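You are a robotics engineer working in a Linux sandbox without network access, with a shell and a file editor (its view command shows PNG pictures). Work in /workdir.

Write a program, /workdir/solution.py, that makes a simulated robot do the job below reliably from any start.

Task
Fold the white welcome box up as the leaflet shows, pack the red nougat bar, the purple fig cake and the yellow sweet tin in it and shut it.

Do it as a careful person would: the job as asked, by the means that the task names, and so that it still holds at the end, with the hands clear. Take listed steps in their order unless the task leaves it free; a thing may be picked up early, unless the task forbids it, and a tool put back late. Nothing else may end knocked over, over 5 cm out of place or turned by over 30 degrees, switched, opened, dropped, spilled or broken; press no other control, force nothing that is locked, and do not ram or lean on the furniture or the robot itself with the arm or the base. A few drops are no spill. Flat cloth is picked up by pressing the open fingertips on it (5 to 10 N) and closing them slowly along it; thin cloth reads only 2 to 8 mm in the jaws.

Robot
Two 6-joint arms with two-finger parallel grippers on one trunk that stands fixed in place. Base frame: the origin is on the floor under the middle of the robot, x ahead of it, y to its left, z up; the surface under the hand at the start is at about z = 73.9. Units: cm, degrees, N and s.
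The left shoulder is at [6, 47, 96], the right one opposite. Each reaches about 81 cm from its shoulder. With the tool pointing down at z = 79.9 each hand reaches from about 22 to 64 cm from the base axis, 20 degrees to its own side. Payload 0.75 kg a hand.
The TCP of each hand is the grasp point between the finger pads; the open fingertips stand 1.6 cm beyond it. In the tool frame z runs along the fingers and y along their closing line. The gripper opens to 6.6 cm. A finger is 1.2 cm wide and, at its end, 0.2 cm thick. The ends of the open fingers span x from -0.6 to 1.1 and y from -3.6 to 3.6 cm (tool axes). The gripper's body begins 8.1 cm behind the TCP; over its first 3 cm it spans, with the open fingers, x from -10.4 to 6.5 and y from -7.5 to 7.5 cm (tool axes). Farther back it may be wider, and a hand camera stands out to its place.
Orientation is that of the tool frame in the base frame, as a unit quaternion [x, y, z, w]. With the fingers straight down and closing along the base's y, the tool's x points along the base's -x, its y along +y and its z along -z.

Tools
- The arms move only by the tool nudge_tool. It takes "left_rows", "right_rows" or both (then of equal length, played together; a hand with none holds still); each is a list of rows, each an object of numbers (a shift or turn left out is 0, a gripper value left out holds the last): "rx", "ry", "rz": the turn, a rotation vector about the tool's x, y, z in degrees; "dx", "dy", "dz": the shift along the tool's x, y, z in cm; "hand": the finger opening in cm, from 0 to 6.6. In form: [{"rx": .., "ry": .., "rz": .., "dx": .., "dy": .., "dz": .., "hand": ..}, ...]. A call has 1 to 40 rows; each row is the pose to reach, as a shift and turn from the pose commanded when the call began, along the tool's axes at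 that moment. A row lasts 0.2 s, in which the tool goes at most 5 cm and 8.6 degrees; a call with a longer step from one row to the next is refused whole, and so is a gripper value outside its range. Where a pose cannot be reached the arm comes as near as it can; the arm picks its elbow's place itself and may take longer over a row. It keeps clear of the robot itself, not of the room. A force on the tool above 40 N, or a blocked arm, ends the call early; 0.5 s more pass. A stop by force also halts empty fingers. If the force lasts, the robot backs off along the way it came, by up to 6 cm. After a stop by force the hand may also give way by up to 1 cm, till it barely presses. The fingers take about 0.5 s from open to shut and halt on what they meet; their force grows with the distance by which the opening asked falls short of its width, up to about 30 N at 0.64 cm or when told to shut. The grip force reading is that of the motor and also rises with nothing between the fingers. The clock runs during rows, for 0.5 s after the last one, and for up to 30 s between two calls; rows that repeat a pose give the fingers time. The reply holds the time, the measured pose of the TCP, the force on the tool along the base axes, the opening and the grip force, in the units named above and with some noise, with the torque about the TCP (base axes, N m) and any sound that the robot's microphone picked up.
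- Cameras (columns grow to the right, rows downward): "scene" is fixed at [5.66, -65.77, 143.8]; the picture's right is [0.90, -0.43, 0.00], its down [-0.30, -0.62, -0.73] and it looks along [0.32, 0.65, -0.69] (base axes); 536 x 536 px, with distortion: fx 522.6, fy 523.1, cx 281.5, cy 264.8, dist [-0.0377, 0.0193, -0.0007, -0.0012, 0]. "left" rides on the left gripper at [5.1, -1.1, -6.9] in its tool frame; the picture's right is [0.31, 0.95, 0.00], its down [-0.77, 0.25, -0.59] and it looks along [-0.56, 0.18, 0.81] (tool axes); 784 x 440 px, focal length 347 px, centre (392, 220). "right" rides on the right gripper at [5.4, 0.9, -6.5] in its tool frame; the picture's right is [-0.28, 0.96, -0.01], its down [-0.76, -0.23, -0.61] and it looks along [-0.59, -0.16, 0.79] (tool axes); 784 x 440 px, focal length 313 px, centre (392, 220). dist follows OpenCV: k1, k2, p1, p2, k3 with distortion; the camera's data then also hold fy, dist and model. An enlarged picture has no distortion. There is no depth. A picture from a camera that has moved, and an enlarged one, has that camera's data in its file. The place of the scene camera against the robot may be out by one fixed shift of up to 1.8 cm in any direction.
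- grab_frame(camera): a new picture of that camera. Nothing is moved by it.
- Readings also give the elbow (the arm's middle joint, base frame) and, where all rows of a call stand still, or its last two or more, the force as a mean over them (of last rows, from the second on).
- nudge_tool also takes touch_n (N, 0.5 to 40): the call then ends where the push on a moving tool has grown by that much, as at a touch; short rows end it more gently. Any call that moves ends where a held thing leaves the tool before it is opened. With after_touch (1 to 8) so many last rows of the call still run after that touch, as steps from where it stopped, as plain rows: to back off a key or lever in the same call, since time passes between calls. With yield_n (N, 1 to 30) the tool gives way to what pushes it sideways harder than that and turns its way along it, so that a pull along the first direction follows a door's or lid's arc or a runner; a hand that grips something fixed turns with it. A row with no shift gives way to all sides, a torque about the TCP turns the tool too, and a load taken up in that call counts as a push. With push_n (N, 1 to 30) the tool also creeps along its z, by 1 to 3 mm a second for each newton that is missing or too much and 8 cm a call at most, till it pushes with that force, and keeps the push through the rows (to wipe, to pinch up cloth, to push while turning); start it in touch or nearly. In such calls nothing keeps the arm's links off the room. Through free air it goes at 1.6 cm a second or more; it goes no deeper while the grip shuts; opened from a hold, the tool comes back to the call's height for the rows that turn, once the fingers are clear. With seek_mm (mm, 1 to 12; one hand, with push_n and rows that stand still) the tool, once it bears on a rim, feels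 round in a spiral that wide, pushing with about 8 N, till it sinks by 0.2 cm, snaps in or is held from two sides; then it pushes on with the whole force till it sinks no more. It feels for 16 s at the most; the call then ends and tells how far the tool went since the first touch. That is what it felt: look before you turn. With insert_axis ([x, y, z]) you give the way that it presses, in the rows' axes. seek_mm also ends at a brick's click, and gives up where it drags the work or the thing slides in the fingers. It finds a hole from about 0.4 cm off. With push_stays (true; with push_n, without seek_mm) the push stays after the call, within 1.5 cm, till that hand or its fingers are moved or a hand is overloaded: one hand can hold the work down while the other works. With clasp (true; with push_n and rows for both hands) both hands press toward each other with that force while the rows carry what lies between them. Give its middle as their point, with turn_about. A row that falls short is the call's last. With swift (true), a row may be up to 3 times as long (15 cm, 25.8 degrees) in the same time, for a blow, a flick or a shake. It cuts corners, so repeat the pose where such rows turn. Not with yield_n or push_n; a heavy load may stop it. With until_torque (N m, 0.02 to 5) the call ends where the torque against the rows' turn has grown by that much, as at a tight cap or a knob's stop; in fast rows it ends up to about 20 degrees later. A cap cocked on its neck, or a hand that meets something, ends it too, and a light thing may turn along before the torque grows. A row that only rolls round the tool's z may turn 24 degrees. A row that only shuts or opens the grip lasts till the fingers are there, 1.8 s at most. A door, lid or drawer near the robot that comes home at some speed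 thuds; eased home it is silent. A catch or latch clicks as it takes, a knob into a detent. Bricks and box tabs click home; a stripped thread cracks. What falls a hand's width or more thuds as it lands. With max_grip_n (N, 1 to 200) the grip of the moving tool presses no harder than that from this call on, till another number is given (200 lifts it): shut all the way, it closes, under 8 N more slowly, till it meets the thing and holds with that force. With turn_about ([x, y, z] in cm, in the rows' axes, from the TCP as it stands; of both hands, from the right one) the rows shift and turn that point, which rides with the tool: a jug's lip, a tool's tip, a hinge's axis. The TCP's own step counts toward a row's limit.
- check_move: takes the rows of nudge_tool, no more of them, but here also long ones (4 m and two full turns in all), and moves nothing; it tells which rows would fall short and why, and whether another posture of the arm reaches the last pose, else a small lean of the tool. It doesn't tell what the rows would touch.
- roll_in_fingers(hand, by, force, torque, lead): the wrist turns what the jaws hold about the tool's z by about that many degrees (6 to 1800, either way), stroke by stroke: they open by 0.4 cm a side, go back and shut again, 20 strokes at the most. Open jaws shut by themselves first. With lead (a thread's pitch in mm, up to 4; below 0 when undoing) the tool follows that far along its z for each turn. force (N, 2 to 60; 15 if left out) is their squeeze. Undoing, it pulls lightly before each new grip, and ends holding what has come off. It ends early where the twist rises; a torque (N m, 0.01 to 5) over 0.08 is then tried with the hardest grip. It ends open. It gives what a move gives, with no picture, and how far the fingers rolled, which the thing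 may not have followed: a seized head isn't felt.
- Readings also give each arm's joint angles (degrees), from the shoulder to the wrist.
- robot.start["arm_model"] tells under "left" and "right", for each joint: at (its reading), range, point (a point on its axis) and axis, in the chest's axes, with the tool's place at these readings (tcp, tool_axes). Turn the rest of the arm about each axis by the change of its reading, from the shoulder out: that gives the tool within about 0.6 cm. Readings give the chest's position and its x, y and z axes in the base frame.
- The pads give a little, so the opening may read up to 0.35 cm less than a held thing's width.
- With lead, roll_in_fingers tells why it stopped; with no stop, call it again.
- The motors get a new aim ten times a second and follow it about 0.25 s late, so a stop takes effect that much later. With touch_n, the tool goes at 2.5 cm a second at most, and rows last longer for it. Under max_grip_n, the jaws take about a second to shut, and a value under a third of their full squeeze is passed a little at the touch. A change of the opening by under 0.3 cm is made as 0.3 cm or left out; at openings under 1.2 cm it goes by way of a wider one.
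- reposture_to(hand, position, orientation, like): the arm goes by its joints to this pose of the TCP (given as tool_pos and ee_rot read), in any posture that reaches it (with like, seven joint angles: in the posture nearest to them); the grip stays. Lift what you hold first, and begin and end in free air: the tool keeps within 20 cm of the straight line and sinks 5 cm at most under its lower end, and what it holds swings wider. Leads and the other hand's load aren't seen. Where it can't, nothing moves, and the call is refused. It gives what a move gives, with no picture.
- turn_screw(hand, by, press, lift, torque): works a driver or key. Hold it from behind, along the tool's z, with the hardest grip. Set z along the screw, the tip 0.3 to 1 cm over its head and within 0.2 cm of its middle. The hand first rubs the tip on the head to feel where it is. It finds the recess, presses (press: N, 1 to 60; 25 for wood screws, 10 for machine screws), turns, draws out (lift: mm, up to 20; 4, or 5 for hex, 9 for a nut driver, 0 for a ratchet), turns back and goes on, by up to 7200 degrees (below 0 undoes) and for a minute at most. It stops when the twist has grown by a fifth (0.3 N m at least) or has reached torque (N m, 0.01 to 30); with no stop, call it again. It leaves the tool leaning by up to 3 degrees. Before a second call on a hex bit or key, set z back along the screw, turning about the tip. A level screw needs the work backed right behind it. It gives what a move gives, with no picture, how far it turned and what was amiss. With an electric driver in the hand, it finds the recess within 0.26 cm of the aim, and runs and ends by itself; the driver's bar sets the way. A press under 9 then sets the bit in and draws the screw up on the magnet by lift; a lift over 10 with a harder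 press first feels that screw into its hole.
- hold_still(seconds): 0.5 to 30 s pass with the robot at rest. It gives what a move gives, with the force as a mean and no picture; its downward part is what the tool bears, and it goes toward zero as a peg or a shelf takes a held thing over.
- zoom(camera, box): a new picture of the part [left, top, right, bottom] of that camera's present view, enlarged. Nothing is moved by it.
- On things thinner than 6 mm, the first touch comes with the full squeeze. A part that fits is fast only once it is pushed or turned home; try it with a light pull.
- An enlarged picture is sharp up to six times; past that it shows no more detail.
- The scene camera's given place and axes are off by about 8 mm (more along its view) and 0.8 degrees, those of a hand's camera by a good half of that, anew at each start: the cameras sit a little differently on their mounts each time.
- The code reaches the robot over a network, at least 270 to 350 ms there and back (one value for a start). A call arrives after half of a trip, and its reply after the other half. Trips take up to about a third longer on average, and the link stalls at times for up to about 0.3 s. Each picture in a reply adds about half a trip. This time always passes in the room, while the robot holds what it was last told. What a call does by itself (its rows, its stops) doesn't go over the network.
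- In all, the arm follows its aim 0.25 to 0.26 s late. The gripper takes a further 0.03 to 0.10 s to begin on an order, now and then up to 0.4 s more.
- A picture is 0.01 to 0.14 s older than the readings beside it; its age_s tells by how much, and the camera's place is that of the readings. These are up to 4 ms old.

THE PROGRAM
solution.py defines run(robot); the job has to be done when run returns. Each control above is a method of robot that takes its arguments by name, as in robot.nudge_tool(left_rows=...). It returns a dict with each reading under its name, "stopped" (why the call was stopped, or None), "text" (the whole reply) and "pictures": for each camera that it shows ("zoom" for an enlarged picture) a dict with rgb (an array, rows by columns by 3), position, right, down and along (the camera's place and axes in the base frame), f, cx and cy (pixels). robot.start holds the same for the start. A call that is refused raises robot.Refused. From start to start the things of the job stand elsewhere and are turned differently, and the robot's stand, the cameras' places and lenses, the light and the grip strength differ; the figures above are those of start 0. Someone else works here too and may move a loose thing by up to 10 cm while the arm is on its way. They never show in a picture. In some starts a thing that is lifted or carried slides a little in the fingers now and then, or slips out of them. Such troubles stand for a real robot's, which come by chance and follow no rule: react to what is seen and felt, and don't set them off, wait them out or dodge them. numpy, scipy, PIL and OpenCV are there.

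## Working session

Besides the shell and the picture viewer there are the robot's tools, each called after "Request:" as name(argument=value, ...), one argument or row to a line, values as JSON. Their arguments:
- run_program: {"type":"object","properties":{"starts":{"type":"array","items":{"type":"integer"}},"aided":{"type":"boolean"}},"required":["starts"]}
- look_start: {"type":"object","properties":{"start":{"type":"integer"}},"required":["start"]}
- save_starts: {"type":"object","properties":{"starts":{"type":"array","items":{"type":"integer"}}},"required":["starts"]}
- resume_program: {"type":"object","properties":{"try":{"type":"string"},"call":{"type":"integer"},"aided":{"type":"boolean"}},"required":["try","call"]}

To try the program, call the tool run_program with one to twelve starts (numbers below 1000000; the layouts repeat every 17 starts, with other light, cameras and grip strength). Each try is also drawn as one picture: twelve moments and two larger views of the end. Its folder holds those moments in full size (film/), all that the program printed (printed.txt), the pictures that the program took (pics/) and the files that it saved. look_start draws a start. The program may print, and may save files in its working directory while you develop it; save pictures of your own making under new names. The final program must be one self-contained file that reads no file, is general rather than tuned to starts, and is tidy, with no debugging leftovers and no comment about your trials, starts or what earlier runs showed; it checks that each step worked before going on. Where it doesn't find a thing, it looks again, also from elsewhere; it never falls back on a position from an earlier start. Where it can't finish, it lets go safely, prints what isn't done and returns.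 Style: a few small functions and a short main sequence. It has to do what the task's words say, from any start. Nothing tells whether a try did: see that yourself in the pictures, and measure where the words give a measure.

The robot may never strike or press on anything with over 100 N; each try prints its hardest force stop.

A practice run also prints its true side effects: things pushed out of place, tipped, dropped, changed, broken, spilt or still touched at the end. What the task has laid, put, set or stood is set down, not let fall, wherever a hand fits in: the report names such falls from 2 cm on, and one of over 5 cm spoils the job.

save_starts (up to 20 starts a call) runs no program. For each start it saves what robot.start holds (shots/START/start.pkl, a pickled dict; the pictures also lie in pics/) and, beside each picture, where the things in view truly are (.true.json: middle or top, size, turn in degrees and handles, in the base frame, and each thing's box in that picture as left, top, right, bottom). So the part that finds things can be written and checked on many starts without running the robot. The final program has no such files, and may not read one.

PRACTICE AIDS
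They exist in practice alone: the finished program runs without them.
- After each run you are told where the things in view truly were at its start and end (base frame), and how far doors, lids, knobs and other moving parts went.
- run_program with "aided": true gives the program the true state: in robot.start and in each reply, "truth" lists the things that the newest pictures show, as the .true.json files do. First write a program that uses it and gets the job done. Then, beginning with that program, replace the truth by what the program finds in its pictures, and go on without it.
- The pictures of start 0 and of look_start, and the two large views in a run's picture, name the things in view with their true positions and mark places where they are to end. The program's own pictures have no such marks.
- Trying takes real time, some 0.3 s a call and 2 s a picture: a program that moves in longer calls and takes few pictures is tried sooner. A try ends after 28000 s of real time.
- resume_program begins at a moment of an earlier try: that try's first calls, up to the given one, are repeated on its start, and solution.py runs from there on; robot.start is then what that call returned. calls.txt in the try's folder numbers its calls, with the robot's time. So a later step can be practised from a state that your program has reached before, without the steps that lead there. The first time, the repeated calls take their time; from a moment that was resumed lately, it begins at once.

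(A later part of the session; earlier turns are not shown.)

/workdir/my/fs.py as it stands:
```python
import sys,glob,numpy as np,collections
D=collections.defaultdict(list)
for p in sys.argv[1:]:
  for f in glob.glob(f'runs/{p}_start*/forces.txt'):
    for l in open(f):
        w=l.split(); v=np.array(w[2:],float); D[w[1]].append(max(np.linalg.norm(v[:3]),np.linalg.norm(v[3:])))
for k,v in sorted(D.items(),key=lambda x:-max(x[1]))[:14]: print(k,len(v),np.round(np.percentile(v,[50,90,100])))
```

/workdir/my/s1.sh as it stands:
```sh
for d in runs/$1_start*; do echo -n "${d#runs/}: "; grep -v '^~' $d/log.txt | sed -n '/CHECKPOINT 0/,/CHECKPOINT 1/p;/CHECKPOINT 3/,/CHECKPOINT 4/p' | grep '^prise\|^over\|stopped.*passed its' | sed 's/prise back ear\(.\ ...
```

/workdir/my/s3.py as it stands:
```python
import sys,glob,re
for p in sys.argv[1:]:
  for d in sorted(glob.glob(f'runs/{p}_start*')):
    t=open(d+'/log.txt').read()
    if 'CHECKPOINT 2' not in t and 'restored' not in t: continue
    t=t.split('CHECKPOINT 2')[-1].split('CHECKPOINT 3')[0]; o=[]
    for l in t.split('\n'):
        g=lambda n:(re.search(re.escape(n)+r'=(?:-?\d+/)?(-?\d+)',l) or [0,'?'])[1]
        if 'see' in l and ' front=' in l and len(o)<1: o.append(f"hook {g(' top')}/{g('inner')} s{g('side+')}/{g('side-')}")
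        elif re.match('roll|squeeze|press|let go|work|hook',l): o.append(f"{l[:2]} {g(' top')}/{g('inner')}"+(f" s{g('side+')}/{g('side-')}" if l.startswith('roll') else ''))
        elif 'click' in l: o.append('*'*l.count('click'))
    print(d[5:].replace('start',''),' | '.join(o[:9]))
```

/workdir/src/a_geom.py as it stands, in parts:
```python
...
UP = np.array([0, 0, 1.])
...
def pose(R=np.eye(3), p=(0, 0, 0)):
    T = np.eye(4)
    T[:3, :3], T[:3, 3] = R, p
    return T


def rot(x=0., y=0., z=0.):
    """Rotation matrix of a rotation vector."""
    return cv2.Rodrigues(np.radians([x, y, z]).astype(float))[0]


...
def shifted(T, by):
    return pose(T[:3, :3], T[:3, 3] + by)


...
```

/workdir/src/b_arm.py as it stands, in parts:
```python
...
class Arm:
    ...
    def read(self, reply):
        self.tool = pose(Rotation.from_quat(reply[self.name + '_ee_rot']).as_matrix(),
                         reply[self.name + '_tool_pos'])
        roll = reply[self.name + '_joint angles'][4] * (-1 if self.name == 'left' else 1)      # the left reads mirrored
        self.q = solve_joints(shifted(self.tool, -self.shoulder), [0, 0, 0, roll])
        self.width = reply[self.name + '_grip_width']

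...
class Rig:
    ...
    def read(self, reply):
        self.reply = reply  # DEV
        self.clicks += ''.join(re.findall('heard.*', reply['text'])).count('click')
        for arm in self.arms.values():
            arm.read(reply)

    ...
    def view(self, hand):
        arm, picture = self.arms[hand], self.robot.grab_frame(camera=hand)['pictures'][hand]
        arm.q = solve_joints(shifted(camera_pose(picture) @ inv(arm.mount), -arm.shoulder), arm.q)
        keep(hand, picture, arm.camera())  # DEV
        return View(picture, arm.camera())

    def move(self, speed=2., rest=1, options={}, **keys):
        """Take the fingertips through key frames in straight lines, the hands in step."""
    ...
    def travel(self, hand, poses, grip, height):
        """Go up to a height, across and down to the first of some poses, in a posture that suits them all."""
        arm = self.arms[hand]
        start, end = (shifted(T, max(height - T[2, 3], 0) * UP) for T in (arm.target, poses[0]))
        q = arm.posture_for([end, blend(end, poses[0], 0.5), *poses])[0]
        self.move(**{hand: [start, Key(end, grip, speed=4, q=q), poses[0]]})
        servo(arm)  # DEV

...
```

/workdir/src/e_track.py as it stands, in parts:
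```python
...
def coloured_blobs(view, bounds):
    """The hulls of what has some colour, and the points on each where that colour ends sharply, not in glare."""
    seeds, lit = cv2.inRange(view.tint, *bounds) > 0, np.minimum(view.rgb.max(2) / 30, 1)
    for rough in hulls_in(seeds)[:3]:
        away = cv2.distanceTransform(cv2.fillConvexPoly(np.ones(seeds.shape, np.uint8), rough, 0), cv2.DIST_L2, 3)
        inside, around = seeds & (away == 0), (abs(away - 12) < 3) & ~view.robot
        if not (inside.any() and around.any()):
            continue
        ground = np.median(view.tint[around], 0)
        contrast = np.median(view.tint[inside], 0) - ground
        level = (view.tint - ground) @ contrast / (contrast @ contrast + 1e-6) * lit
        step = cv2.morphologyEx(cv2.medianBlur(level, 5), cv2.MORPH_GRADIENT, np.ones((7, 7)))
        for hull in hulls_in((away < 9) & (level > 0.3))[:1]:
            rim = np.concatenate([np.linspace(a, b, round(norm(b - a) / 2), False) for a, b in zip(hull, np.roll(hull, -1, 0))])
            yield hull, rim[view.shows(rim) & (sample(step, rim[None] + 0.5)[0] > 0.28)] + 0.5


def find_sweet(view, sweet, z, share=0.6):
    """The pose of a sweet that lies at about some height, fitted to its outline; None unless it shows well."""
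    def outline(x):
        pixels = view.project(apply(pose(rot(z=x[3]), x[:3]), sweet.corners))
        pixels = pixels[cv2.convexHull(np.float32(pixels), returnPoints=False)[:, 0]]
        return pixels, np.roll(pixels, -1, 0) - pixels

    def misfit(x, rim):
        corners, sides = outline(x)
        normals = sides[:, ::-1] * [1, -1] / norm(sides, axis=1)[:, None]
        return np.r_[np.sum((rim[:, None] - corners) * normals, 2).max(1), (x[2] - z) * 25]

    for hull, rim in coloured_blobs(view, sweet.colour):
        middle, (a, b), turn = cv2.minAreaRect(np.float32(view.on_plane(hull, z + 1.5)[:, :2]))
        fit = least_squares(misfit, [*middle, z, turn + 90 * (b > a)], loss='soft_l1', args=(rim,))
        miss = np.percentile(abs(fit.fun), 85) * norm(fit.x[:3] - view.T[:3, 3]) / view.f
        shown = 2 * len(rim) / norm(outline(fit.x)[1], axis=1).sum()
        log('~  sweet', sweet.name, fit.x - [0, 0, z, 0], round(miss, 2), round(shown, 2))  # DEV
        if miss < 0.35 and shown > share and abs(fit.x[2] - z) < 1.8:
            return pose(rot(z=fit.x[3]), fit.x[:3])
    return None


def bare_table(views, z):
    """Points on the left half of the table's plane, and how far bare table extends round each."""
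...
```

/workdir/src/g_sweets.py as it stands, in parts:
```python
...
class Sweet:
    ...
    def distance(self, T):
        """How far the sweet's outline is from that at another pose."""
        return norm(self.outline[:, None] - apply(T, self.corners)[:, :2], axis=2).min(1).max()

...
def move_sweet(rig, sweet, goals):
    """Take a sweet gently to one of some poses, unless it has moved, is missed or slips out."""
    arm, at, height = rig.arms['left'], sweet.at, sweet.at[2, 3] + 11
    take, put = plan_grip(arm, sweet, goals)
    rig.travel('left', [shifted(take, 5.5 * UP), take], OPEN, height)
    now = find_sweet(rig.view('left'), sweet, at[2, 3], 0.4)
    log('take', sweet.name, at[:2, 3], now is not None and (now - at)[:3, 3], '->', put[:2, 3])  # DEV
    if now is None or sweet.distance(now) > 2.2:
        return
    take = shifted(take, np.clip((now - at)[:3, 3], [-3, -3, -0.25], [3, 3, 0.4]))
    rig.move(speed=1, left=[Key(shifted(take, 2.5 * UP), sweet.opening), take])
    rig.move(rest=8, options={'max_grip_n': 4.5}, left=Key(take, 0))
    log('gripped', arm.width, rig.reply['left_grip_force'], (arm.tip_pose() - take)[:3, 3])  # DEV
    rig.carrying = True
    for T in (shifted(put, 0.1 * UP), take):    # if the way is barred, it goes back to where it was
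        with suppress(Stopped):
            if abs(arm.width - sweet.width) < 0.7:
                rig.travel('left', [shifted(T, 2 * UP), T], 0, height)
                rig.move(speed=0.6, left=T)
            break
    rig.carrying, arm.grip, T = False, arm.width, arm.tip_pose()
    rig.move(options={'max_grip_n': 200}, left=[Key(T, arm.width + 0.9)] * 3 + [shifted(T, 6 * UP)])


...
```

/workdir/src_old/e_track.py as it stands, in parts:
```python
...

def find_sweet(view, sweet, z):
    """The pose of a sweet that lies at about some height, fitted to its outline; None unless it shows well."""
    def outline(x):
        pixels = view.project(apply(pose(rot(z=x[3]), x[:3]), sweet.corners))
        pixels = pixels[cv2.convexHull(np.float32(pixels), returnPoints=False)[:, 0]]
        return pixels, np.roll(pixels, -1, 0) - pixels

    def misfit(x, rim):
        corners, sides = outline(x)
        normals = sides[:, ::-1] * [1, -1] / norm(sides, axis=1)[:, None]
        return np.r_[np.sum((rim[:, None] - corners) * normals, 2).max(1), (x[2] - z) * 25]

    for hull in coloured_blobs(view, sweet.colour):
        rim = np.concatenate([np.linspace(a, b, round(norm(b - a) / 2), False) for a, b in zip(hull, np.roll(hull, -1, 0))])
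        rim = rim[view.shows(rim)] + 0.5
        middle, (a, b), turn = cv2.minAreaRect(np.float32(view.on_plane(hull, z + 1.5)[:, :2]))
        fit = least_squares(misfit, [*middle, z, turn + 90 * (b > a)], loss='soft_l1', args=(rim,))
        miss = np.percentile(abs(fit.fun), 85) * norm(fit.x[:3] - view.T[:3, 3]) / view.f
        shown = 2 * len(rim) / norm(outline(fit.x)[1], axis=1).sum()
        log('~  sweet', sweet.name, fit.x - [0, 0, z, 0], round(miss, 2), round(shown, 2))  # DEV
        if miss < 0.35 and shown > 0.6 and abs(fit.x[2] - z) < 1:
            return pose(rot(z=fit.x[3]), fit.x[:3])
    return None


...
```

```bash
cd /workdir && python3 - <<'E'
p='src/e_track.py'; s=open(p).read()
s=s.replace("view.rgb.max(2) / 30, 1)","view.rgb.max(2) / 40, 1)")
s=s.replace('''def find_sweet(view, sweet, z, share=0.6):
    """The pose of a sweet that lies at about some height, fitted to its outline; None unless it shows well."""''','''def find_sweet(view, sweet, z):
    """The pose of a sweet that lies at about some height, fitted to its outline.

    None unless it shows well, or fairly well where it is expected."""''')
old=s[s.index("        if miss < 0.35 and shown > share"):s.index("    return None\n\n\ndef bare_table")]
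new='''        T = pose(rot(z=fit.x[3]), fit.x[:3])
        leeway = 1.5 if sweet.at is not None and sweet.distance(T) < 2.2 else 1
        if miss < 0.35 * leeway and shown > 0.6 / leeway and abs(fit.x[2] - z) < 1.2 * leeway:
            return T
'''
s=s.replace(old,new)
open(p,'w').write(s)
p='src/g_sweets.py'; s=open(p).read()
s=s.replace("find_sweet(rig.view('left'), sweet, at[2, 3], 0.4)","find_sweet(rig.view('left'), sweet, at[2, 3])")
s=s.replace('''    rig.carrying = True
    for T in (shifted(put, 0.1 * UP), take):    # if the way is barred, it goes back to where it was
        with suppress(Stopped):
            if abs(arm.width - sweet.width) < 0.7:
                rig.travel('left', [shifted(T, 2 * UP), T], 0, height)
                rig.move(speed=0.6, left=T)
            break
''','''    rig.carrying = True
    goal = min(goals, key=lambda goal: abs(goal[:3, 0] @ put[:3, 1]))
    for T, end in ((shifted(put, 0.1 * UP), goal), (take, at)):     # if the way is barred, it goes back to where it was
        with suppress(Stopped):
            if abs(arm.width - sweet.width) < 0.7:
                rig.travel('left', [shifted(T, 2 * UP), T], 0, height)
                rig.move(speed=0.6, left=T)
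                sweet.at = end
            break
''')
open(p,'w').write(s)
E
cat src/h_main.py; bash my/s1.sh 075; python3 my/s3.py 075; python3 my/fs.py 075
```

```text
# ---------------------------------------------------------------- getting ready

class Survey:
    """Calibrates the arms on the flat blank and finds where that lies, from all views taken so far."""
    SPREAD = np.array([0.7, 0.6, 0.6, 2, 2, 3, 0.5, 0.5, 0.5, 0.4, 0.4, 1, 0.9, 0.9, 0.9])
    POSES = [(90, 30, 18), (135, 10, 14), (45, 10, 14), (180, 20, 14),              # camera's bearing, lean, height
             (225, 25, 10), (270, 0, 14), (270, 40, 9), (315, 30, 10), (0, 0, 16), (180, 35, 10), (90, 15, 10)]

    def __init__(self, rig):
        self.rig, self.z, self.places, self.views = rig, 74., [], []
        self.brightest = dict.fromkeys(HANDS, 0)

    @property
    def blank(self):
        x, y, turn = self.places[-1]
        return pose(rot(z=turn), [x, y, self.z])

    def moved_to(self, T):
        self.places.append(np.array([*T[:2, 3], atan2(T[1, 0], T[0, 0])]))

    def add(self, arm, view):
        """Take a view in; if the blank does not show where it was, it is sought anywhere."""
        self.brightest[arm.name] = np.maximum(self.brightest[arm.name], view.rgb.mean(2))
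        camera, information, share = camera_over_blank(view, self.blank) if self.places else (None, None, 0)
        if share < 0.6:
            camera, information, share = camera_over_blank(view, find_blank(view, self.z))
        if share < 0.6:
            log('~survey miss', arm.name, share)  # DEV
            return False
        slack = 7 if sum(v[0] is arm for v in self.views) < 2 else 2.5
        if not self.places or norm(apply(view.T @ inv(camera) - self.blank, [[0, 8, 0], [0, -8, 0]]), axis=1).max() > slack:
            log('new place', (view.T @ inv(camera))[:3, 3])  # DEV
            self.moved_to(view.T @ inv(camera))
        log('~survey', arm.name, round(share, 2), rotvec(inv(self.blank @ camera) @ view.T), (self.blank @ camera - view.T)[:3, 3])  # DEV
        noise = 2 * inv(information + 1e-3 * np.eye(6)) + np.diag([0.12] * 3 + [0.05] * 3) ** 2
        self.views.append((arm, arm.q, len(self.places) - 1, camera, np.linalg.cholesky(inv(noise)).T))
        self.solve()
        return True

    def solve(self):
        def misfit(x):
            errors, places = dict(zip(HANDS, x[:30].reshape(2, 15))), x[31:].reshape(-1, 3)
            out = [x[:30] / np.tile(self.SPREAD, 2), [x[30] - 74], (places - self.places).ravel() / 20]
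            for arm, q, place, camera, weight in self.views:
                blank = pose(rot(z=places[place, 2]), [*places[place, :2], x[30]])
                D = inv(blank @ camera) @ arm.true_tool(q, errors[arm.name]) @ arm.mount
                r = weight @ np.r_[rotvec(D), D[:3, 3]]
                out.append(r / (1 + r @ r / 30) ** 0.25)
            return np.concatenate(out)

        left, right = self.rig.arms.values()
        x = least_squares(misfit, np.r_[left.errors, right.errors, self.z, np.ravel(self.places)], method='lm', ftol=1e-4).x
        left.errors, right.errors, self.z, self.places = x[:15], x[15:30], x[30], list(x[31:].reshape(-1, 3))

    def tour(self, hand, wanted):
        """Look at the blank from several sides with one hand, find its fingertips and take it out of the way."""
        arm, side, good = self.rig.arms[hand], OWN_SIDE[hand], 0
        for bearing, lean, height in self.POSES * 2:
            x, y, z = self.blank[:3, 3]
            toward = np.array([cos(bearing), side * sin(bearing), 0])
            R = aim(0.2 * toward + [0.1, -side * sin(lean) / cos(lean), -1], toward)
            along, eye = R @ arm.mount[:3, 2], R @ (arm.mount[:3, 3] - TIP)
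            target = [np.clip(x, 33, 36), side * max(side * y + 2, -5), z]
            T = pose(R, (target - eye + 0.8 * along * (height + eye[2]) / along[2]) * [1, 1, 0] + (z + height) * UP)
            if arm.reaches(T):
                self.rig.travel(hand, [T], OPEN, z + 12)
                view = self.rig.view(hand)
                good += self.add(arm, view)
                tip = find_fingertips(view, self.brightest[hand], arm) if good >= wanted else None
                if tip is not None:
                    arm.tip = tip
                    return stand_by(self.rig, hand)
        raise Failed(f'the {hand} hand cannot be calibrated')


def stand_by(rig, hand):
    rig.travel(hand, [pose(aim(-UP, [-1, OWN_SIDE[hand], 0]), [32, 36 * OWN_SIDE[hand], 96])], OPEN, 90)


def get_ready(rig):
    """Find the blank, clear the table round it, slide it to the middle and calibrate both arms on it."""
    survey = Survey(rig)
    stand_by(rig, 'left')
    lookouts = [((33, -20, 42), (38, -18)), ((30, -35, 36), (36, -28)), ((28, -12, 32), (34, -5))]
    if not any(survey.add(rig.arms['right'], view_from(rig, 'right', *lookout, survey.z)) for lookout in lookouts):
        raise Failed('the flat box cannot be found')
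    for hand in ('right', 'left'):
        survey.tour(hand, 4)
    clear_table(rig, survey.z - HALF)
    stand_by(rig, 'left')
    box = Box(survey.blank)
    look(rig, box, ['right'])
    feel_card(rig, box, 'right')
    place(rig, box, 34, -10)
    survey.moved_to(box.T)
    for hand in ('right', 'left'):
        survey.tour(hand, 9)
    box.T = survey.blank
    residuals(survey)  # DEV
    feel_card(rig, box, 'left')
    stand_by(rig, 'left')
    feel_card(rig, box, 'right')
    return box


# ---------------------------------------------------------------- the job

STEPS = [('fold the sides up', fold_sides), ('fold the ears in', fold_ears), ('roll the front wall over', fold_front),
         ('fold the wings and the flap in', crease_lid), ('raise the back wall and the lid', raise_lid),
         ('pack the sweets', pack), ('shut the lid', shut_lid)]


def run(robot):
    rig, to_do = Rig(robot), list(STEPS)
    try:
        box = get_ready(rig)
        while to_do:
            to_do[0][1](rig, box)
            to_do.pop(0)
    except (Failed, robot.Refused) as why:
        let_go(rig)
        print(f'Stopped, as {why}. Not done:', ', '.join(name for name, _ in to_do))
    else:
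        print('The box is folded, packed and shut.')
075_start104: E+53 P54(4.77) P83(4.44) O124 O140 E-53 P56(5.0) P89(4.29) O126 O142 W+70 O117 O140 Wflap70 O97 W-86 O137 O172 O172 
075_start108: E+52 P55(4.86) P74(4.41) O119 O139 E-56 P58(5.01) P91(4.23) O126 O142 W+70 O114 O140 Wflap81 O99 W-93 O136 O172 O172 
075_start110: E+4 E+56 P53(4.65) P84(4.44) O118 O140 E-54 P58(5.01) P91(4.23) O132 O142 W+74 O125 Wflap81 O100 W-87 O133 O172 O172 
075_start111: E+55 P54(4.79) P85(4.36) O116 O140 E-54 P58(5.08) P92(4.28) O121 O140 W+55 W+87 O140 Wflap82 O100 W-87 O140 O172 O172 
075_start119: E+52 P51(4.66) P81(4.46) O128 O142 E-54 P56(5.08) P90(4.22) O130 O137 W+69 O115 O143 Wflap81 O100 W-89 O134 O172 O172 
075_start120: E+52 P55(4.8) P75(4.35) O127 O117 40N E-49 P57(5.04) P90(4.26) O133 W+77 O148 Wflap83 O103 W-82 O139 O172 O172 
075_start122: E+52 P51(4.58) 40N P67(4.68) O120 O141 E-54 P57(5.04) P90(4.32) O126 O141 W+70 O125 Wflap79 O101 W-80 O129 O172 O172 
075_start123: E+52 P43(4.5) P76(4.6) O118 O123 O141 E-54 P56(5.1) P87(4.35) O125 O125 O141 W+70 O135 Wflap79 O99 W-85 O136 O172 O172 
075_start130: E+52 P48(4.5) P31(4.43) O118 O136 E-53 P54(4.93) P83(4.34) O121 O139 W+70 O129 Wflap80 O101 W-81 O133 O172 O172 
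075_start131: E+54 P54(4.77) P72(4.43) O121 O139 E-54 P57(5.04) P90(4.35) O128 O142 W+69 O125 Wflap81 O102 W-83 O141 O172 O172 
075_start134: E+53 P50(4.53) 40N P65(4.65) O115 O135 E-53 P58(5.08) P92(4.19) O130 O144 W+56 W+88 O142 Wflap77 O96 W-85 O135 O172 O172 
075_start135: E+53 P52(4.83) P72(4.49) O121 O142 E-54 P56(4.99) P90(4.3) O130 O146 W+69 O130 Wflap78 O100 W-83 O138 O172 O172 
075_104 hook 24/2 s82/83 | ro 78/18 s92/92 | ro 78/18 s92/92 | ro 97/58 s90/90 | ** | sq 80/100 | pr 88/92 | le 90/89 | pr 91/88
075_108 hook 18/10 s80/82 | ro 71/27 s92/92 | ro 72/27 s92/92 | ro 98/56 s90/90 | sq 74/106 | ** | pr 80/101 | le 89/90 | pr 91/89
075_110 hook 23/1 s77/81 | ro 72/21 s86/90 | ro 78/18 s88/88 | ro 97/57 s90/90 | sq 74/106 | ** | pr 79/101 | le 89/90 | pr 91/88
075_111 hook 23/3 s81/80 | ro 72/26 s92/92 | ro 72/26 s92/92 | ro 98/58 s90/90 | ** | sq 80/100 | pr 88/93 | le 89/90 | pr 90/89
075_119 hook 25/2 s82/79 | ro 70/29 s92/92 | ro 75/26 s88/88 | ro 97/58 s90/90 | ** | sq 81/100 | pr 88/92 | le 89/90 | pr 91/88
075_120 hook 24/2 s76/74 | ro 86/11 s90/89 | ro 89/9 s89/89 | ro 97/58 s90/90 | sq 74/106 | ** | pr 82/99 | le 91/88 | pr 94/86
075_122 hook 25/2 s78/81 | ro 72/24 s92/92 | ro 74/23 s88/92 | ro 97/57 s90/90 | ** | sq 80/100 | pr 89/91 | le 90/89 | pr 90/89
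075_123 hook 17/14 s80/79 | ro 68/33 s92/92 | ro 69/32 s88/88 | ro 97/58 s90/90 | sq 79/101 | ** | pr 88/92 | le 89/90 | pr 90/90
075_130 hook 24/2 s77/79 | ro 79/18 s88/89 | ro 85/15 s89/89 | ro 97/60 s90/90 | ** | sq 81/100 | pr 88/93 | le 90/90 | pr 90/89
075_131 hook 18/12 s80/82 | ro 67/29 s92/92 | ro 68/29 s92/92 | ro 97/58 s90/90 | sq 74/106 | ** | pr 80/100 | le 89/90 | pr 90/89
075_134 hook 24/1 s74/83 | ro 74/23 s88/92 | ro 80/20 s88/88 | ro 98/59 s90/90 | sq 79/102 | ** | pr 87/93 | le 90/89 | pr 91/88
075_135 hook 15/15 s78/81 | ro 65/35 s92/92 | ro 67/33 s88/88 | ro 97/60 s90/90 | ** | sq 80/100 | pr 84/96 | le 89/90 | pr 91/88
overfold:16<crease_lid_panel:19 64 [25. 34. 38.]
prise:25<crease_lid_panel:19 38 [29. 33. 35.]
prise:25<fold_side:21 73 [26. 30. 35.]
raise_lid:21<stages:4 48 [21. 25. 33.]
overfold:16<fold_side:21 58 [18. 29. 32.]
press_tabs:7<roll_front:38 12 [27. 28. 30.]
work_tabs_in:5<press_tabs:10 12 [27. 28. 28.]
press_tabs:7<fold_front:22 12 [26. 27. 28.]
hold_sides:7<roll_front:22 12 [27. 27. 28.]
travel:5<roll_front:23 24 [25. 26. 27.]
roll_front:24<fold_front:21 12 [23. 26. 26.]
travel:5<view_from:4 330 [12. 18. 23.]
travel:5<tour:11 533 [10. 16. 22.]
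slide:8<place:14 128 [16. 18. 21.]
```

```bash
cd /workdir && cat my/build.py && python3 my/build.py final && wc -l solution.py && python3 -m pyflakes solution.py; grep -n 'DEV\|log(\|peek\|seen(\|residuals' solution.py; python3 -c "import solution"; cp solution.py my/final_a.py
```

```text
"""build.py EXP.py [CHECKPOINT.pkl]: development build.  build.py final: the tidy program."""
import sys,glob,base64,zlib
src=''.join(open(f).read() for f in sorted(glob.glob('/workdir/src/*.py')))
if sys.argv[1]=='final':
    src=''.join(l for l in src.splitlines(True) if not l.rstrip().endswith('# DEV')).rstrip()+'\n'
else:
    src=src.replace('def run(robot)','def real_run(robot)')+open('/workdir/my/dev.py').read()+open(sys.argv[1]).read()
    if len(sys.argv)>2: src+='\nCK=%r\n'%[base64.b64encode(zlib.compress(open(f,'rb').read())) for f in sys.argv[2:]]
compile(src,'solution.py','exec')
open('/workdir/solution.py','w').write(src)
1535 solution.py
478:        r, g, b = np.moveaxis(np.log(self.rgb + 25), 2, 0)
543:        r, g, b = np.log(cv2.split(cv2.resize(self.rgb + 5, None, None, 0.25, 0.25, cv2.INTER_AREA)))
python3.13: No module named pyflakes
```

Request:
run_program(
  starts=[200,201,202,203,204,205,206,207,208,209,210,211],
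)

```text
start 200: the program ran to its end; ended at 1641 s after 632 calls; force stops 0; side effects: none; picture: runs/076_start200/film.png
truly, at the start (base frame, cm): white welcome box middle [35.5, -1.2, 74.8], turned 162.0 degrees; red nougat bar middle [27.0, 32.7, 75.6], turned -117.0 degrees; white welcome box inside top [35.5, -1.4, 75.0], turned 162.0 degrees; purple fig cake middle [40.6, 32.0, 75.7], turned 62.0 degrees; yellow sweet tin middle [41.3, 21.5, 75.7], turned -151.0 degrees; white welcome box right side middle [25.3, 2.0, 74.8], turned to -0.0 degrees (shut 90.0, open 0.0); white welcome box right back ear middle [21.9, -8.6, 74.8], turned to 0.0 degrees (shut 90.0, open 0.0); white welcome box back wall middle [32.1, -11.9, 74.8], turned to -0.0 degrees (shut 90.0, open 0.0); white welcome box right front ear middle [28.8, 12.8, 74.8], turned to -0.0 degrees (shut 90.0, open 0.0); white welcome box front wall middle [39.0, 9.4, 74.8], turned to -0.0 degrees (shut 90.0, open 0.0); white welcome box left side middle [45.7, -4.5, 74.8], turned to -0.0 degrees (shut 90.0, open 0.0); white welcome box left back ear middle [42.3, -15.2, 74.8], turned to 0.0 degrees (shut 90.0, open 0.0); white welcome box wall top middle [39.9, 12.2, 74.8], turned to -0.0 degrees (shut 90.0, open 0.0); white welcome box right lid wing middle [19.5, -19.5, 74.8], turned to 0.0 degrees (shut 90.0, open 0.0); white welcome box lid middle [28.8, -22.1, 74.8], turned to 0.0 degrees (shut 90.0, open 0.0); white welcome box inner wall middle [40.7, 14.9, 74.8], turned to -0.0 degrees (shut 90.0, open 0.0)
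truly, at the end (base frame, cm): white welcome box middle [36.5, 1.8, 74.8], turned -178.0 degrees; white welcome box wall top middle [36.3, 10.1, 79.9], turned to 88.1 degrees (shut 90.0, open 0.0); white welcome box front wall middle [36.3, 10.5, 77.4], turned to 89.4 degrees (shut 90.0, open 0.0); white welcome box lid flap middle [36.3, 9.3, 77.2], turned to 85.1 degrees (shut 90.0, open 0.0); white welcome box lid middle [36.6, 1.1, 79.6], turned to 94.6 degrees (shut 90.0, open 0.0); white welcome box right side middle [28.4, 1.5, 77.4], turned to 89.8 degrees (shut 90.0, open 0.0); white welcome box right lid wing middle [29.0, 1.1, 77.6], turned to 95.0 degrees (shut 90.0, open 0.0); box leaflet middle [59.5, -24.4, 87.9], turned -91.0 degrees; white welcome box left lid wing middle [44.1, 1.6, 77.6], turned to 95.4 degrees (shut 90.0, open 0.0); white welcome box left side middle [44.7, 2.1, 77.4], turned to 89.6 degrees (shut 90.0, open 0.0); white welcome box back wall middle [36.8, -7.0, 77.4], turned to 87.7 degrees (shut 90.0, open 0.0); tennis ball middle [60.7, 6.3, 78.4], turned 91.0 degrees; blue trinket dish middle [60.7, 6.3, 75.7], turned -89.0 degrees
truly, parts that move: white welcome box right side turns from 90 (shut) to 0 (open) degrees: -0 at the start, -0 to 136.1 on the way, 89.8 at the end; white welcome box right back ear turns from 90 (shut) to 0 (open) degrees: 0 at the start, -3.7 to 153 on the way, 89.5 at the end; white welcome box back wall turns from 90 (shut) to 0 (open) degrees: -0 at the start, -9.6 to 90.5 on the way, 87.7 at the end; white welcome box right front ear turns from 90 (shut) to 0 (open) degrees: -0 at the start, -3 to 155 on the way, 89.6 at the end; white welcome box front wall turns from 90 (shut) to 0 (open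) degrees: -0 at the start, -0.2 to 90.7 on the way, 89.4 at the end; white welcome box left side turns from 90 (shut) to 0 (open) degrees: -0 at the start, -0.1 to 136.3 on the way, 89.6 at the end; white welcome box left back ear turns from 90 (shut) to 0 (open) degrees: 0 at the start, -3 to 162.7 on the way, 89.5 at the end; white welcome box wall top turns from 90 (shut) to 0 (open) degrees: -0 at the start, -0 to 97 on the way, 88.1 at the end
The box is folded, packed and shut.

start 201: the program ran to its end; ended at 1716 s after 654 calls; force stops 2, the hardest at 40 N; side effects: none; picture: runs/076_start201/film.png
truly, at the start (base frame, cm): white welcome box middle [41.1, -13.3, 73.5], turned 177.0 degrees; red nougat bar middle [31.3, 13.0, 74.3], turned -54.0 degrees; white welcome box inside top [41.1, -13.5, 73.7], turned 177.0 degrees; purple fig cake middle [41.3, 27.5, 74.4], turned -84.0 degrees; yellow sweet tin middle [38.0, 14.3, 74.4], turned -48.0 degrees; white welcome box right side middle [30.4, -12.8, 73.5], turned to -0.0 degrees (shut 90.0, open 0.0); white welcome box front wall middle [41.7, -2.1, 73.5], turned to -0.0 degrees (shut 90.0, open 0.0); white welcome box left side middle [51.8, -13.9, 73.5], turned to -0.0 degrees (shut 90.0, open 0.0); white welcome box back wall middle [40.6, -24.5, 73.5], turned to -0.0 degrees (shut 90.0, open 0.0); white welcome box wall top middle [41.9, 0.8, 73.5], turned to -0.0 degrees (shut 90.0, open 0.0); white welcome box right front ear middle [31.0, -1.6, 73.5], turned to -0.0 degrees (shut 90.0, open 0.0); white welcome box left front ear middle [52.4, -2.6, 73.5], turned to -0.0 degrees (shut 90.0, open 0.0); white welcome box inner wall middle [42.0, 3.6, 73.5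], turned to -0.0 degrees (shut 90.0, open 0.0); white welcome box right back ear middle [29.9, -23.9, 73.5], turned to 0.0 degrees (shut 90.0, open 0.0); white welcome box left back ear middle [51.3, -25.0, 73.5], turned to 0.0 degrees (shut 90.0, open 0.0); white welcome box lid middle [40.0, -35.2, 73.5], turned to 0.0 degrees (shut 90.0, open 0.0)
truly, at the end (base frame, cm): white welcome box wall top middle [36.2, 10.3, 78.6], turned to 86.7 degrees (shut 90.0, open 0.0); white welcome box front wall middle [36.2, 10.6, 76.1], turned to 89.4 degrees (shut 90.0, open 0.0); white welcome box inner wall middle [36.3, 9.9, 76.1], turned to 92.5 degrees (shut 90.0, open 0.0); white welcome box lid flap middle [36.3, 9.4, 75.9], turned to 85.1 degrees (shut 90.0, open 0.0); white welcome box lid middle [36.6, 1.2, 78.3], turned to 94.6 degrees (shut 90.0, open 0.0); white welcome box right side middle [28.4, 1.6, 76.1], turned to 90.1 degrees (shut 90.0, open 0.0); white welcome box right lid wing middle [29.0, 1.2, 76.3], turned to 94.6 degrees (shut 90.0, open 0.0); white welcome box left lid wing middle [44.1, 1.8, 76.3], turned to 95.7 degrees (shut 90.0, open 0.0); white welcome box left side middle [44.7, 2.2, 76.1], turned to 89.7 degrees (shut 90.0, open 0.0); tennis ball middle [58.7, 14.5, 77.1], turned 79.0 degrees; white welcome box back wall middle [36.9, -6.8, 76.1], turned to 87.7 degrees (shut 90.0, open 0.0); blue trinket dish middle [58.7, 14.5, 74.4], turned -101.0 degrees
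truly, parts that move: white welcome box right side turns from 90 (shut) to 0 (open) degrees: -0 at the start, -0.2 to 139.1 on the way, 90.1 at the end; white welcome box front wall turns from 90 (shut) to 0 (open) degrees: -0 at the start, -0.3 to 90.7 on the way, 89.4 at the end; white welcome box left side turns from 90 (shut) to 0 (open) degrees: -0 at the start, -0.5 to 136.9 on the way, 89.7 at the end; white welcome box back wall turns from 90 (shut) to 0 (open) degrees: -0 at the start, -9.2 to 90.5 on the way, 87.7 at the end; white welcome box wall top turns from 90 (shut) to 0 (open) degrees: -0 at the start, -0.1 to 96.6 on the way, 86.7 at the end; white welcome box right front ear turns from 90 (shut) to 0 (open) degrees: -0 at the start, -7.7 to 156.1 on the way, 89.6 at the end; white welcome box left front ear turns from 90 (shut) to 0 (open) degrees: -0 at the start, -4.6 to 155.2 on the way, 89.6 at the end; white welcome box inner wall turns from 90 (shut) to 0 (open) degrees: -0 at the start, -0 to 99.6 on the way, 92.5 at the end
The box is folded, packed and shut.

start 202: the program ran to its end; ended at 1755 s after 667 calls; force stops 0; side effects: none; picture: runs/076_start202/film.png
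truly, at the start (base frame, cm): white welcome box middle [37.6, -12.6, 73.7], turned 165.0 degrees; red nougat bar middle [30.0, 9.7, 74.5], turned -117.0 degrees; white welcome box inside top [37.5, -12.8, 73.9], turned 165.0 degrees; purple fig cake middle [37.6, 25.2, 74.6], turned 17.0 degrees; yellow sweet tin middle [42.6, 13.5, 74.6], turned -154.0 degrees; white welcome box right side middle [27.2, -9.9, 73.7], turned to -0.0 degrees (shut 90.0, open 0.0); white welcome box right front ear middle [30.1, 1.0, 73.7], turned to -0.0 degrees (shut 90.0, open 0.0); white welcome box inner wall middle [41.9, 3.8, 73.7], turned to 0.0 degrees (shut 90.0, open 0.0); white welcome box back wall middle [34.7, -23.5, 73.7], turned to 0.0 degrees (shut 90.0, open 0.0); white welcome box wall top middle [41.2, 1.0, 73.7], turned to -0.0 degrees (shut 90.0, open 0.0); white welcome box right back ear middle [24.4, -20.7, 73.7], turned to 0.0 degrees (shut 90.0, open 0.0); white welcome box front wall middle [40.5, -1.8, 73.7], turned to -0.0 degrees (shut 90.0, open 0.0); white welcome box left side middle [47.9, -15.4, 73.7], turned to -0.0 degrees (shut 90.0, open 0.0); white welcome box left back ear middle [45.1, -26.2, 73.7], turned to 0.0 degrees (shut 90.0, open 0.0); tennis ball middle [57.1, 21.0, 77.3], turned 131.0 degrees; white welcome box left front ear middle [50.8, -4.5, 73.7], turned to -0.0 degrees (shut 90.0, open 0.0)
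truly, at the end (base frame, cm): white welcome box wall top middle [36.2, 10.3, 78.9], turned to 85.8 degrees (shut 90.0, open 0.0); white welcome box front wall middle [36.2, 10.7, 76.3], turned to 89.5 degrees (shut 90.0, open 0.0); white welcome box inner wall middle [36.2, 10.0, 76.4], turned to 93.4 degrees (shut 90.0, open 0.0); white welcome box lid middle [36.6, 1.3, 78.5], turned to 94.6 degrees (shut 90.0, open 0.0); white welcome box right side middle [28.4, 1.7, 76.3], turned to 90.8 degrees (shut 90.0, open 0.0); white welcome box right lid wing middle [29.0, 1.2, 76.5], turned to 95.1 degrees (shut 90.0, open 0.0); white welcome box left lid wing middle [44.1, 1.8, 76.5], turned to 94.6 degrees (shut 90.0, open 0.0); white welcome box left side middle [44.7, 2.3, 76.3], turned to 89.7 degrees (shut 90.0, open 0.0); tennis ball middle [57.1, 21.0, 77.3], turned 131.0 degrees; blue trinket dish middle [57.1, 21.0, 74.6], turned -49.0 degrees; white welcome box back wall middle [36.9, -6.8, 76.3], turned to 87.7 degrees (shut 90.0, open 0.0); box leaflet middle [67.3, -30.9, 86.8], turned -105.0 degrees
truly, parts that move: white welcome box right side turns from 90 (shut) to 0 (open) degrees: -0 at the start, -0 to 143.4 on the way, 90.8 at the end; white welcome box right front ear turns from 90 (shut) to 0 (open) degrees: -0 at the start, -17.7 to 159.9 on the way, 89.6 at the end; white welcome box inner wall turns from 90 (shut) to 0 (open) degrees: 0 at the start, 0 to 100.4 on the way, 93.4 at the end; white welcome box back wall turns from 90 (shut) to 0 (open) degrees: 0 at the start, -9.2 to 90.5 on the way, 87.7 at the end; white welcome box wall top turns from 90 (shut) to 0 (open) degrees: -0 at the start, -0.1 to 97.2 on the way, 85.8 at the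 end; white welcome box right back ear turns from 90 (shut) to 0 (open) degrees: 0 at the start, -19.1 to 159 on the way, 89.5 at the end; white welcome box front wall turns from 90 (shut) to 0 (open) degrees: -0 at the start, -0.2 to 90.6 on the way, 89.5 at the end; white welcome box left side turns from 90 (shut) to 0 (open) degrees: -0 at the start, -2.5 to 138 on the way, 89.7 at the end
The box is folded, packed and shut.

start 203: the program ran to its end; ended at 1703 s after 627 calls; force stops 0; side effects: none; picture: runs/076_start203/film.png
truly, at the start (base frame, cm): white welcome box middle [31.9, -10.8, 75.0], turned -179.0 degrees; red nougat bar middle [56.6, 4.9, 75.8], turned 102.0 degrees; white welcome box inside top [31.9, -11.0, 75.1], turned -179.0 degrees; purple fig cake middle [45.5, 15.8, 75.8], turned 77.0 degrees; white welcome box front wall middle [31.8, 0.4, 75.0], turned to -0.0 degrees (shut 90.0, open 0.0); white welcome box left side middle [42.6, -10.7, 75.0], turned to -0.0 degrees (shut 90.0, open 0.0); white welcome box wall top middle [31.7, 3.3, 75.0], turned to -0.0 degrees (shut 90.0, open 0.0); white welcome box left front ear middle [42.5, 0.5, 75.0], turned to -0.0 degrees (shut 90.0, open 0.0); white welcome box inner wall middle [31.7, 6.1, 75.0], turned to -0.0 degrees (shut 90.0, open 0.0); white welcome box right side middle [21.2, -11.0, 75.0], turned to -0.0 degrees (shut 90.0, open 0.0); white welcome box back wall middle [32.1, -22.1, 75.0], turned to -0.0 degrees (shut 90.0, open 0.0); white welcome box right front ear middle [21.1, 0.3, 75.0], turned to -0.0 degrees (shut 90.0, open 0.0); white welcome box left back ear middle [42.8, -21.9, 75.0], turned to 0.0 degrees (shut 90.0, open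 0.0); white welcome box right back ear middle [21.4, -22.2, 75.0], turned to 0.0 degrees (shut 90.0, open 0.0); tennis ball middle [66.1, 17.3, 78.5], turned 153.0 degrees; blue trinket dish middle [66.1, 17.3, 75.8], turned -27.0 degrees
truly, at the end (base frame, cm): white welcome box wall top middle [35.7, 10.5, 80.1], turned to 86.7 degrees (shut 90.0, open 0.0); white welcome box front wall middle [35.7, 10.8, 77.5], turned to 89.4 degrees (shut 90.0, open 0.0); white welcome box inner wall middle [35.7, 10.1, 77.6], turned to 92.5 degrees (shut 90.0, open 0.0); white welcome box lid middle [36.1, 1.4, 79.7], turned to 94.6 degrees (shut 90.0, open 0.0); white welcome box right side middle [28.0, 1.7, 77.5], turned to 89.6 degrees (shut 90.0, open 0.0); white welcome box right lid wing middle [28.6, 1.3, 77.8], turned to 95.6 degrees (shut 90.0, open 0.0); white welcome box left lid wing middle [43.6, 2.1, 77.8], turned to 95.3 degrees (shut 90.0, open 0.0); white welcome box left side middle [44.3, 2.5, 77.5], turned to 89.6 degrees (shut 90.0, open 0.0); white welcome box back wall middle [36.5, -6.6, 77.5], turned to 87.7 degrees (shut 90.0, open 0.0); box leaflet middle [67.9, -23.4, 88.1], turned -92.0 degrees; tennis ball middle [66.1, 17.3, 78.5], turned 153.0 degrees; blue trinket dish middle [66.1, 17.3, 75.8], turned -27.0 degrees
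truly, parts that move: white welcome box front wall turns from 90 (shut) to 0 (open) degrees: -0 at the start, -0.5 to 90.6 on the way, 89.4 at the end; white welcome box left side turns from 90 (shut) to 0 (open) degrees: -0 at the start, -0.2 to 139.1 on the way, 89.6 at the end; white welcome box wall top turns from 90 (shut) to 0 (open) degrees: -0 at the start, -0.1 to 97.1 on the way, 86.7 at the end; white welcome box left front ear turns from 90 (shut) to 0 (open) degrees: -0 at the start, -8.8 to 162.5 on the way, 89.6 at the end; white welcome box inner wall turns from 90 (shut) to 0 (open) degrees: -0 at the start, -0 to 100.2 on the way, 92.5 at the end; white welcome box right side turns from 90 (shut) to 0 (open) degrees: -0 at the start, -0.6 to 142.1 on the way, 89.6 at the end; white welcome box back wall turns from 90 (shut) to 0 (open) degrees: -0 at the start, -9.6 to 90.5 on the way, 87.7 at the end; white welcome box right front ear turns from 90 (shut) to 0 (open) degrees: -0 at the start, -15 to 159.4 on the way, 89.6 at the end
The box is folded, packed and shut.

start 204: the program ran to its end; ended at 333 s after 146 calls; force stops 0; side effects: none; picture: runs/076_start204/film.png
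truly, at the start (base frame, cm): white welcome box middle [29.3, -5.9, 73.8], turned 151.0 degrees; red nougat bar middle [33.3, 34.6, 74.6], turned -46.0 degrees; white welcome box inside top [29.2, -6.1, 74.0], turned 151.0 degrees; purple fig cake middle [49.8, 8.0, 74.7], turned -93.0 degrees; yellow sweet tin middle [39.7, 20.4, 74.7], turned 60.0 degrees; white welcome box front wall middle [34.7, 3.9, 73.8], turned to -0.0 degrees (shut 90.0, open 0.0); white welcome box right side middle [19.9, -0.8, 73.8], turned to -0.0 degrees (shut 90.0, open 0.0); white welcome box wall top middle [36.1, 6.5, 73.8], turned to -0.0 degrees (shut 90.0, open 0.0); white welcome box right front ear middle [25.3, 9.1, 73.8], turned to -0.0 degrees (shut 90.0, open 0.0); white welcome box inner wall middle [37.5, 8.9, 73.8], turned to -0.0 degrees (shut 90.0, open 0.0); white welcome box left side middle [38.7, -11.1, 73.8], turned to -0.0 degrees (shut 90.0, open 0.0); white welcome box left front ear middle [44.1, -1.2, 73.8], turned to -0.0 degrees (shut 90.0, open 0.0); white welcome box back wall middle [23.9, -15.8, 73.8], turned to -0.0 degrees (shut 90.0, open 0.0); white welcome box left back ear middle [33.3, -20.9, 73.8], turned to 0.0 degrees (shut 90.0, open 0.0); white welcome box lid middle [18.7, -25.1, 73.8], turned to 0.0 degrees (shut 90.0, open 0.0); tennis ball middle [57.2, 23.2, 77.4], turned 145.0 degrees
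truly, at the end (base frame, cm): white welcome box middle [31.2, -9.7, 73.8], turned 171.0 degrees; red nougat bar middle [33.3, 34.6, 74.6], turned -46.0 degrees; white welcome box inside top [31.1, -9.9, 74.0], turned 171.0 degrees; purple fig cake middle [43.8, 30.9, 74.7], turned -90.0 degrees; yellow sweet tin middle [39.0, 39.1, 74.7], turned 83.0 degrees; white welcome box inner wall middle [33.8, 7.1, 73.8], turned to 0.0 degrees (shut 90.0, open 0.0); white welcome box wall top middle [33.4, 4.2, 73.8], turned to -0.0 degrees (shut 90.0, open 0.0); white welcome box left lid wing middle [37.2, -33.2, 73.8], turned to 0.0 degrees (shut 90.0, open 0.0); white welcome box front wall middle [32.9, 1.4, 73.8], turned to -0.0 degrees (shut 90.0, open 0.0); white welcome box lid middle [27.7, -31.3, 73.8], turned to 0.0 degrees (shut 90.0, open 0.0); white welcome box left back ear middle [40.0, -22.4, 73.8], turned to 0.0 degrees (shut 90.0, open 0.0); white welcome box back wall middle [29.4, -20.8, 73.8], turned to -0.0 degrees (shut 90.0, open 0.0); white welcome box right front ear middle [22.4, 3.1, 73.8], turned to 0.0 degrees (shut 90.0, open 0.0); white welcome box left front ear middle [43.5, -0.3, 73.8], turned to 0.0 degrees (shut 90.0, open 0.0); white welcome box lid flap middle [26.1, -41.5, 73.8], turned to 0.0 degrees (shut 90.0, open 0.0); white welcome box right lid wing middle [18.1, -30.1, 73.8], turned to 0.1 degrees (shut 90.0, open 0.0)
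truly, parts that move: white welcome box front wall turns from 90 (shut) to 0 (open) degrees: -0 at the start, -0 to -0 on the way, -0 at the end; white welcome box right side turns from 90 (shut) to 0 (open) degrees: -0 at the start, -0 to -0 on the way, 0 at the end; white welcome box wall top turns from 90 (shut) to 0 (open) degrees: -0 at the start, -0.1 to -0 on the way, -0 at the end; white welcome box right front ear turns from 90 (shut) to 0 (open) degrees: -0 at the start, -0 to -0 on the way, 0 at the end; white welcome box inner wall turns from 90 (shut) to 0 (open) degrees: -0 at the start, -0 to 0.1 on the way, 0 at the end; white welcome box left side turns from 90 (shut) to 0 (open) degrees: -0 at the start, -0 to -0 on the way, 0 at the end; white welcome box left front ear turns from 90 (shut) to 0 (open) degrees: -0 at the start, -0 to -0 on the way, 0 at the end; white welcome box back wall turns from 90 (shut) to 0 (open) degrees: -0 at the start, -0 to -0 on the way, -0 at the end
Stopped, as the box cannot be slid into place. Not done: fold the sides up, fold the ears in, roll the front wall over, fold the wings and the flap in, raise the back wall and the lid, pack the sweets, shut the lid

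start 205: the program ran to its end; ended at 1732 s after 666 calls; force stops 0; side effects: none; picture: runs/076_start205/film.png
truly, at the start (base frame, cm): white welcome box middle [40.7, -24.0, 74.7], turned 162.0 degrees; red nougat bar middle [38.0, 25.9, 75.5], turned -131.0 degrees; white welcome box inside top [40.7, -24.1, 74.8], turned 162.0 degrees; purple fig cake middle [44.0, 9.7, 75.5], turned 175.0 degrees; yellow sweet tin middle [32.3, 7.5, 75.5], turned 10.0 degrees; white welcome box right front ear middle [33.9, -10.0, 74.7], turned to -0.0 degrees (shut 90.0, open 0.0); white welcome box inner wall middle [45.8, -7.8, 74.7], turned to -0.0 degrees (shut 90.0, open 0.0); white welcome box back wall middle [37.3, -34.7, 74.7], turned to -0.0 degrees (shut 90.0, open 0.0); white welcome box wall top middle [45.0, -10.5, 74.7], turned to -0.0 degrees (shut 90.0, open 0.0); white welcome box right side middle [30.5, -20.8, 74.7], turned to -0.0 degrees (shut 90.0, open 0.0); tennis ball middle [60.6, 10.1, 78.2], turned 108.0 degrees; white welcome box right back ear middle [27.1, -31.4, 74.7], turned to 0.0 degrees (shut 90.0, open 0.0); white welcome box left side middle [50.9, -27.2, 74.7], turned to -0.0 degrees (shut 90.0, open 0.0); white welcome box front wall middle [44.1, -13.3, 74.7], turned to -0.0 degrees (shut 90.0, open 0.0); white welcome box left back ear middle [47.5, -37.9, 74.7], turned to 0.0 degrees (shut 90.0, open 0.0); blue trinket dish middle [60.6, 10.1, 75.5], turned -72.0 degrees
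truly, at the end (base frame, cm): white welcome box wall top middle [36.2, 9.4, 79.8], turned to 85.8 degrees (shut 90.0, open 0.0); white welcome box front wall middle [36.1, 9.7, 77.2], turned to 89.5 degrees (shut 90.0, open 0.0); white welcome box inner wall middle [36.2, 9.0, 77.3], turned to 93.3 degrees (shut 90.0, open 0.0); white welcome box lid flap middle [36.2, 8.5, 77.0], turned to 85.1 degrees (shut 90.0, open 0.0); white welcome box lid middle [36.4, 0.3, 79.4], turned to 94.6 degrees (shut 90.0, open 0.0); white welcome box right side middle [28.3, 0.8, 77.2], turned to 89.7 degrees (shut 90.0, open 0.0); white welcome box right lid wing middle [28.9, 0.3, 77.5], turned to 95.6 degrees (shut 90.0, open 0.0); white welcome box left lid wing middle [43.9, 0.8, 77.5], turned to 96.8 degrees (shut 90.0, open 0.0); white welcome box left side middle [44.6, 1.3, 77.2], turned to 89.7 degrees (shut 90.0, open 0.0); white welcome box back wall middle [36.7, -7.7, 77.2], turned to 87.7 degrees (shut 90.0, open 0.0); tennis ball middle [60.6, 10.1, 78.2], turned 108.0 degrees; blue trinket dish middle [60.6, 10.1, 75.5], turned -72.0 degrees; box leaflet middle [73.9, -24.2, 87.8], turned -84.0 degrees
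truly, parts that move: white welcome box right front ear turns from 90 (shut) to 0 (open) degrees: -0 at the start, -10 to 160.7 on the way, 89.6 at the end; white welcome box inner wall turns from 90 (shut) to 0 (open) degrees: -0 at the start, -0 to 109.2 on the way, 93.3 at the end; white welcome box back wall turns from 90 (shut) to 0 (open) degrees: -0 at the start, -9.2 to 90.5 on the way, 87.7 at the end; white welcome box wall top turns from 90 (shut) to 0 (open) degrees: -0 at the start, -0 to 97.4 on the way, 85.8 at the end; white welcome box right side turns from 90 (shut) to 0 (open) degrees: -0 at the start, -0 to 139.9 on the way, 89.7 at the end; white welcome box right back ear turns from 90 (shut) to 0 (open) degrees: 0 at the start, -11.5 to 162.6 on the way, 89.5 at the end; white welcome box left side turns from 90 (shut) to 0 (open) degrees: -0 at the start, -0.2 to 141.2 on the way, 89.7 at the end; white welcome box front wall turns from 90 (shut) to 0 (open) degrees: -0 at the start, -0 to 90.5 on the way, 89.5 at the end
The box is folded, packed and shut.

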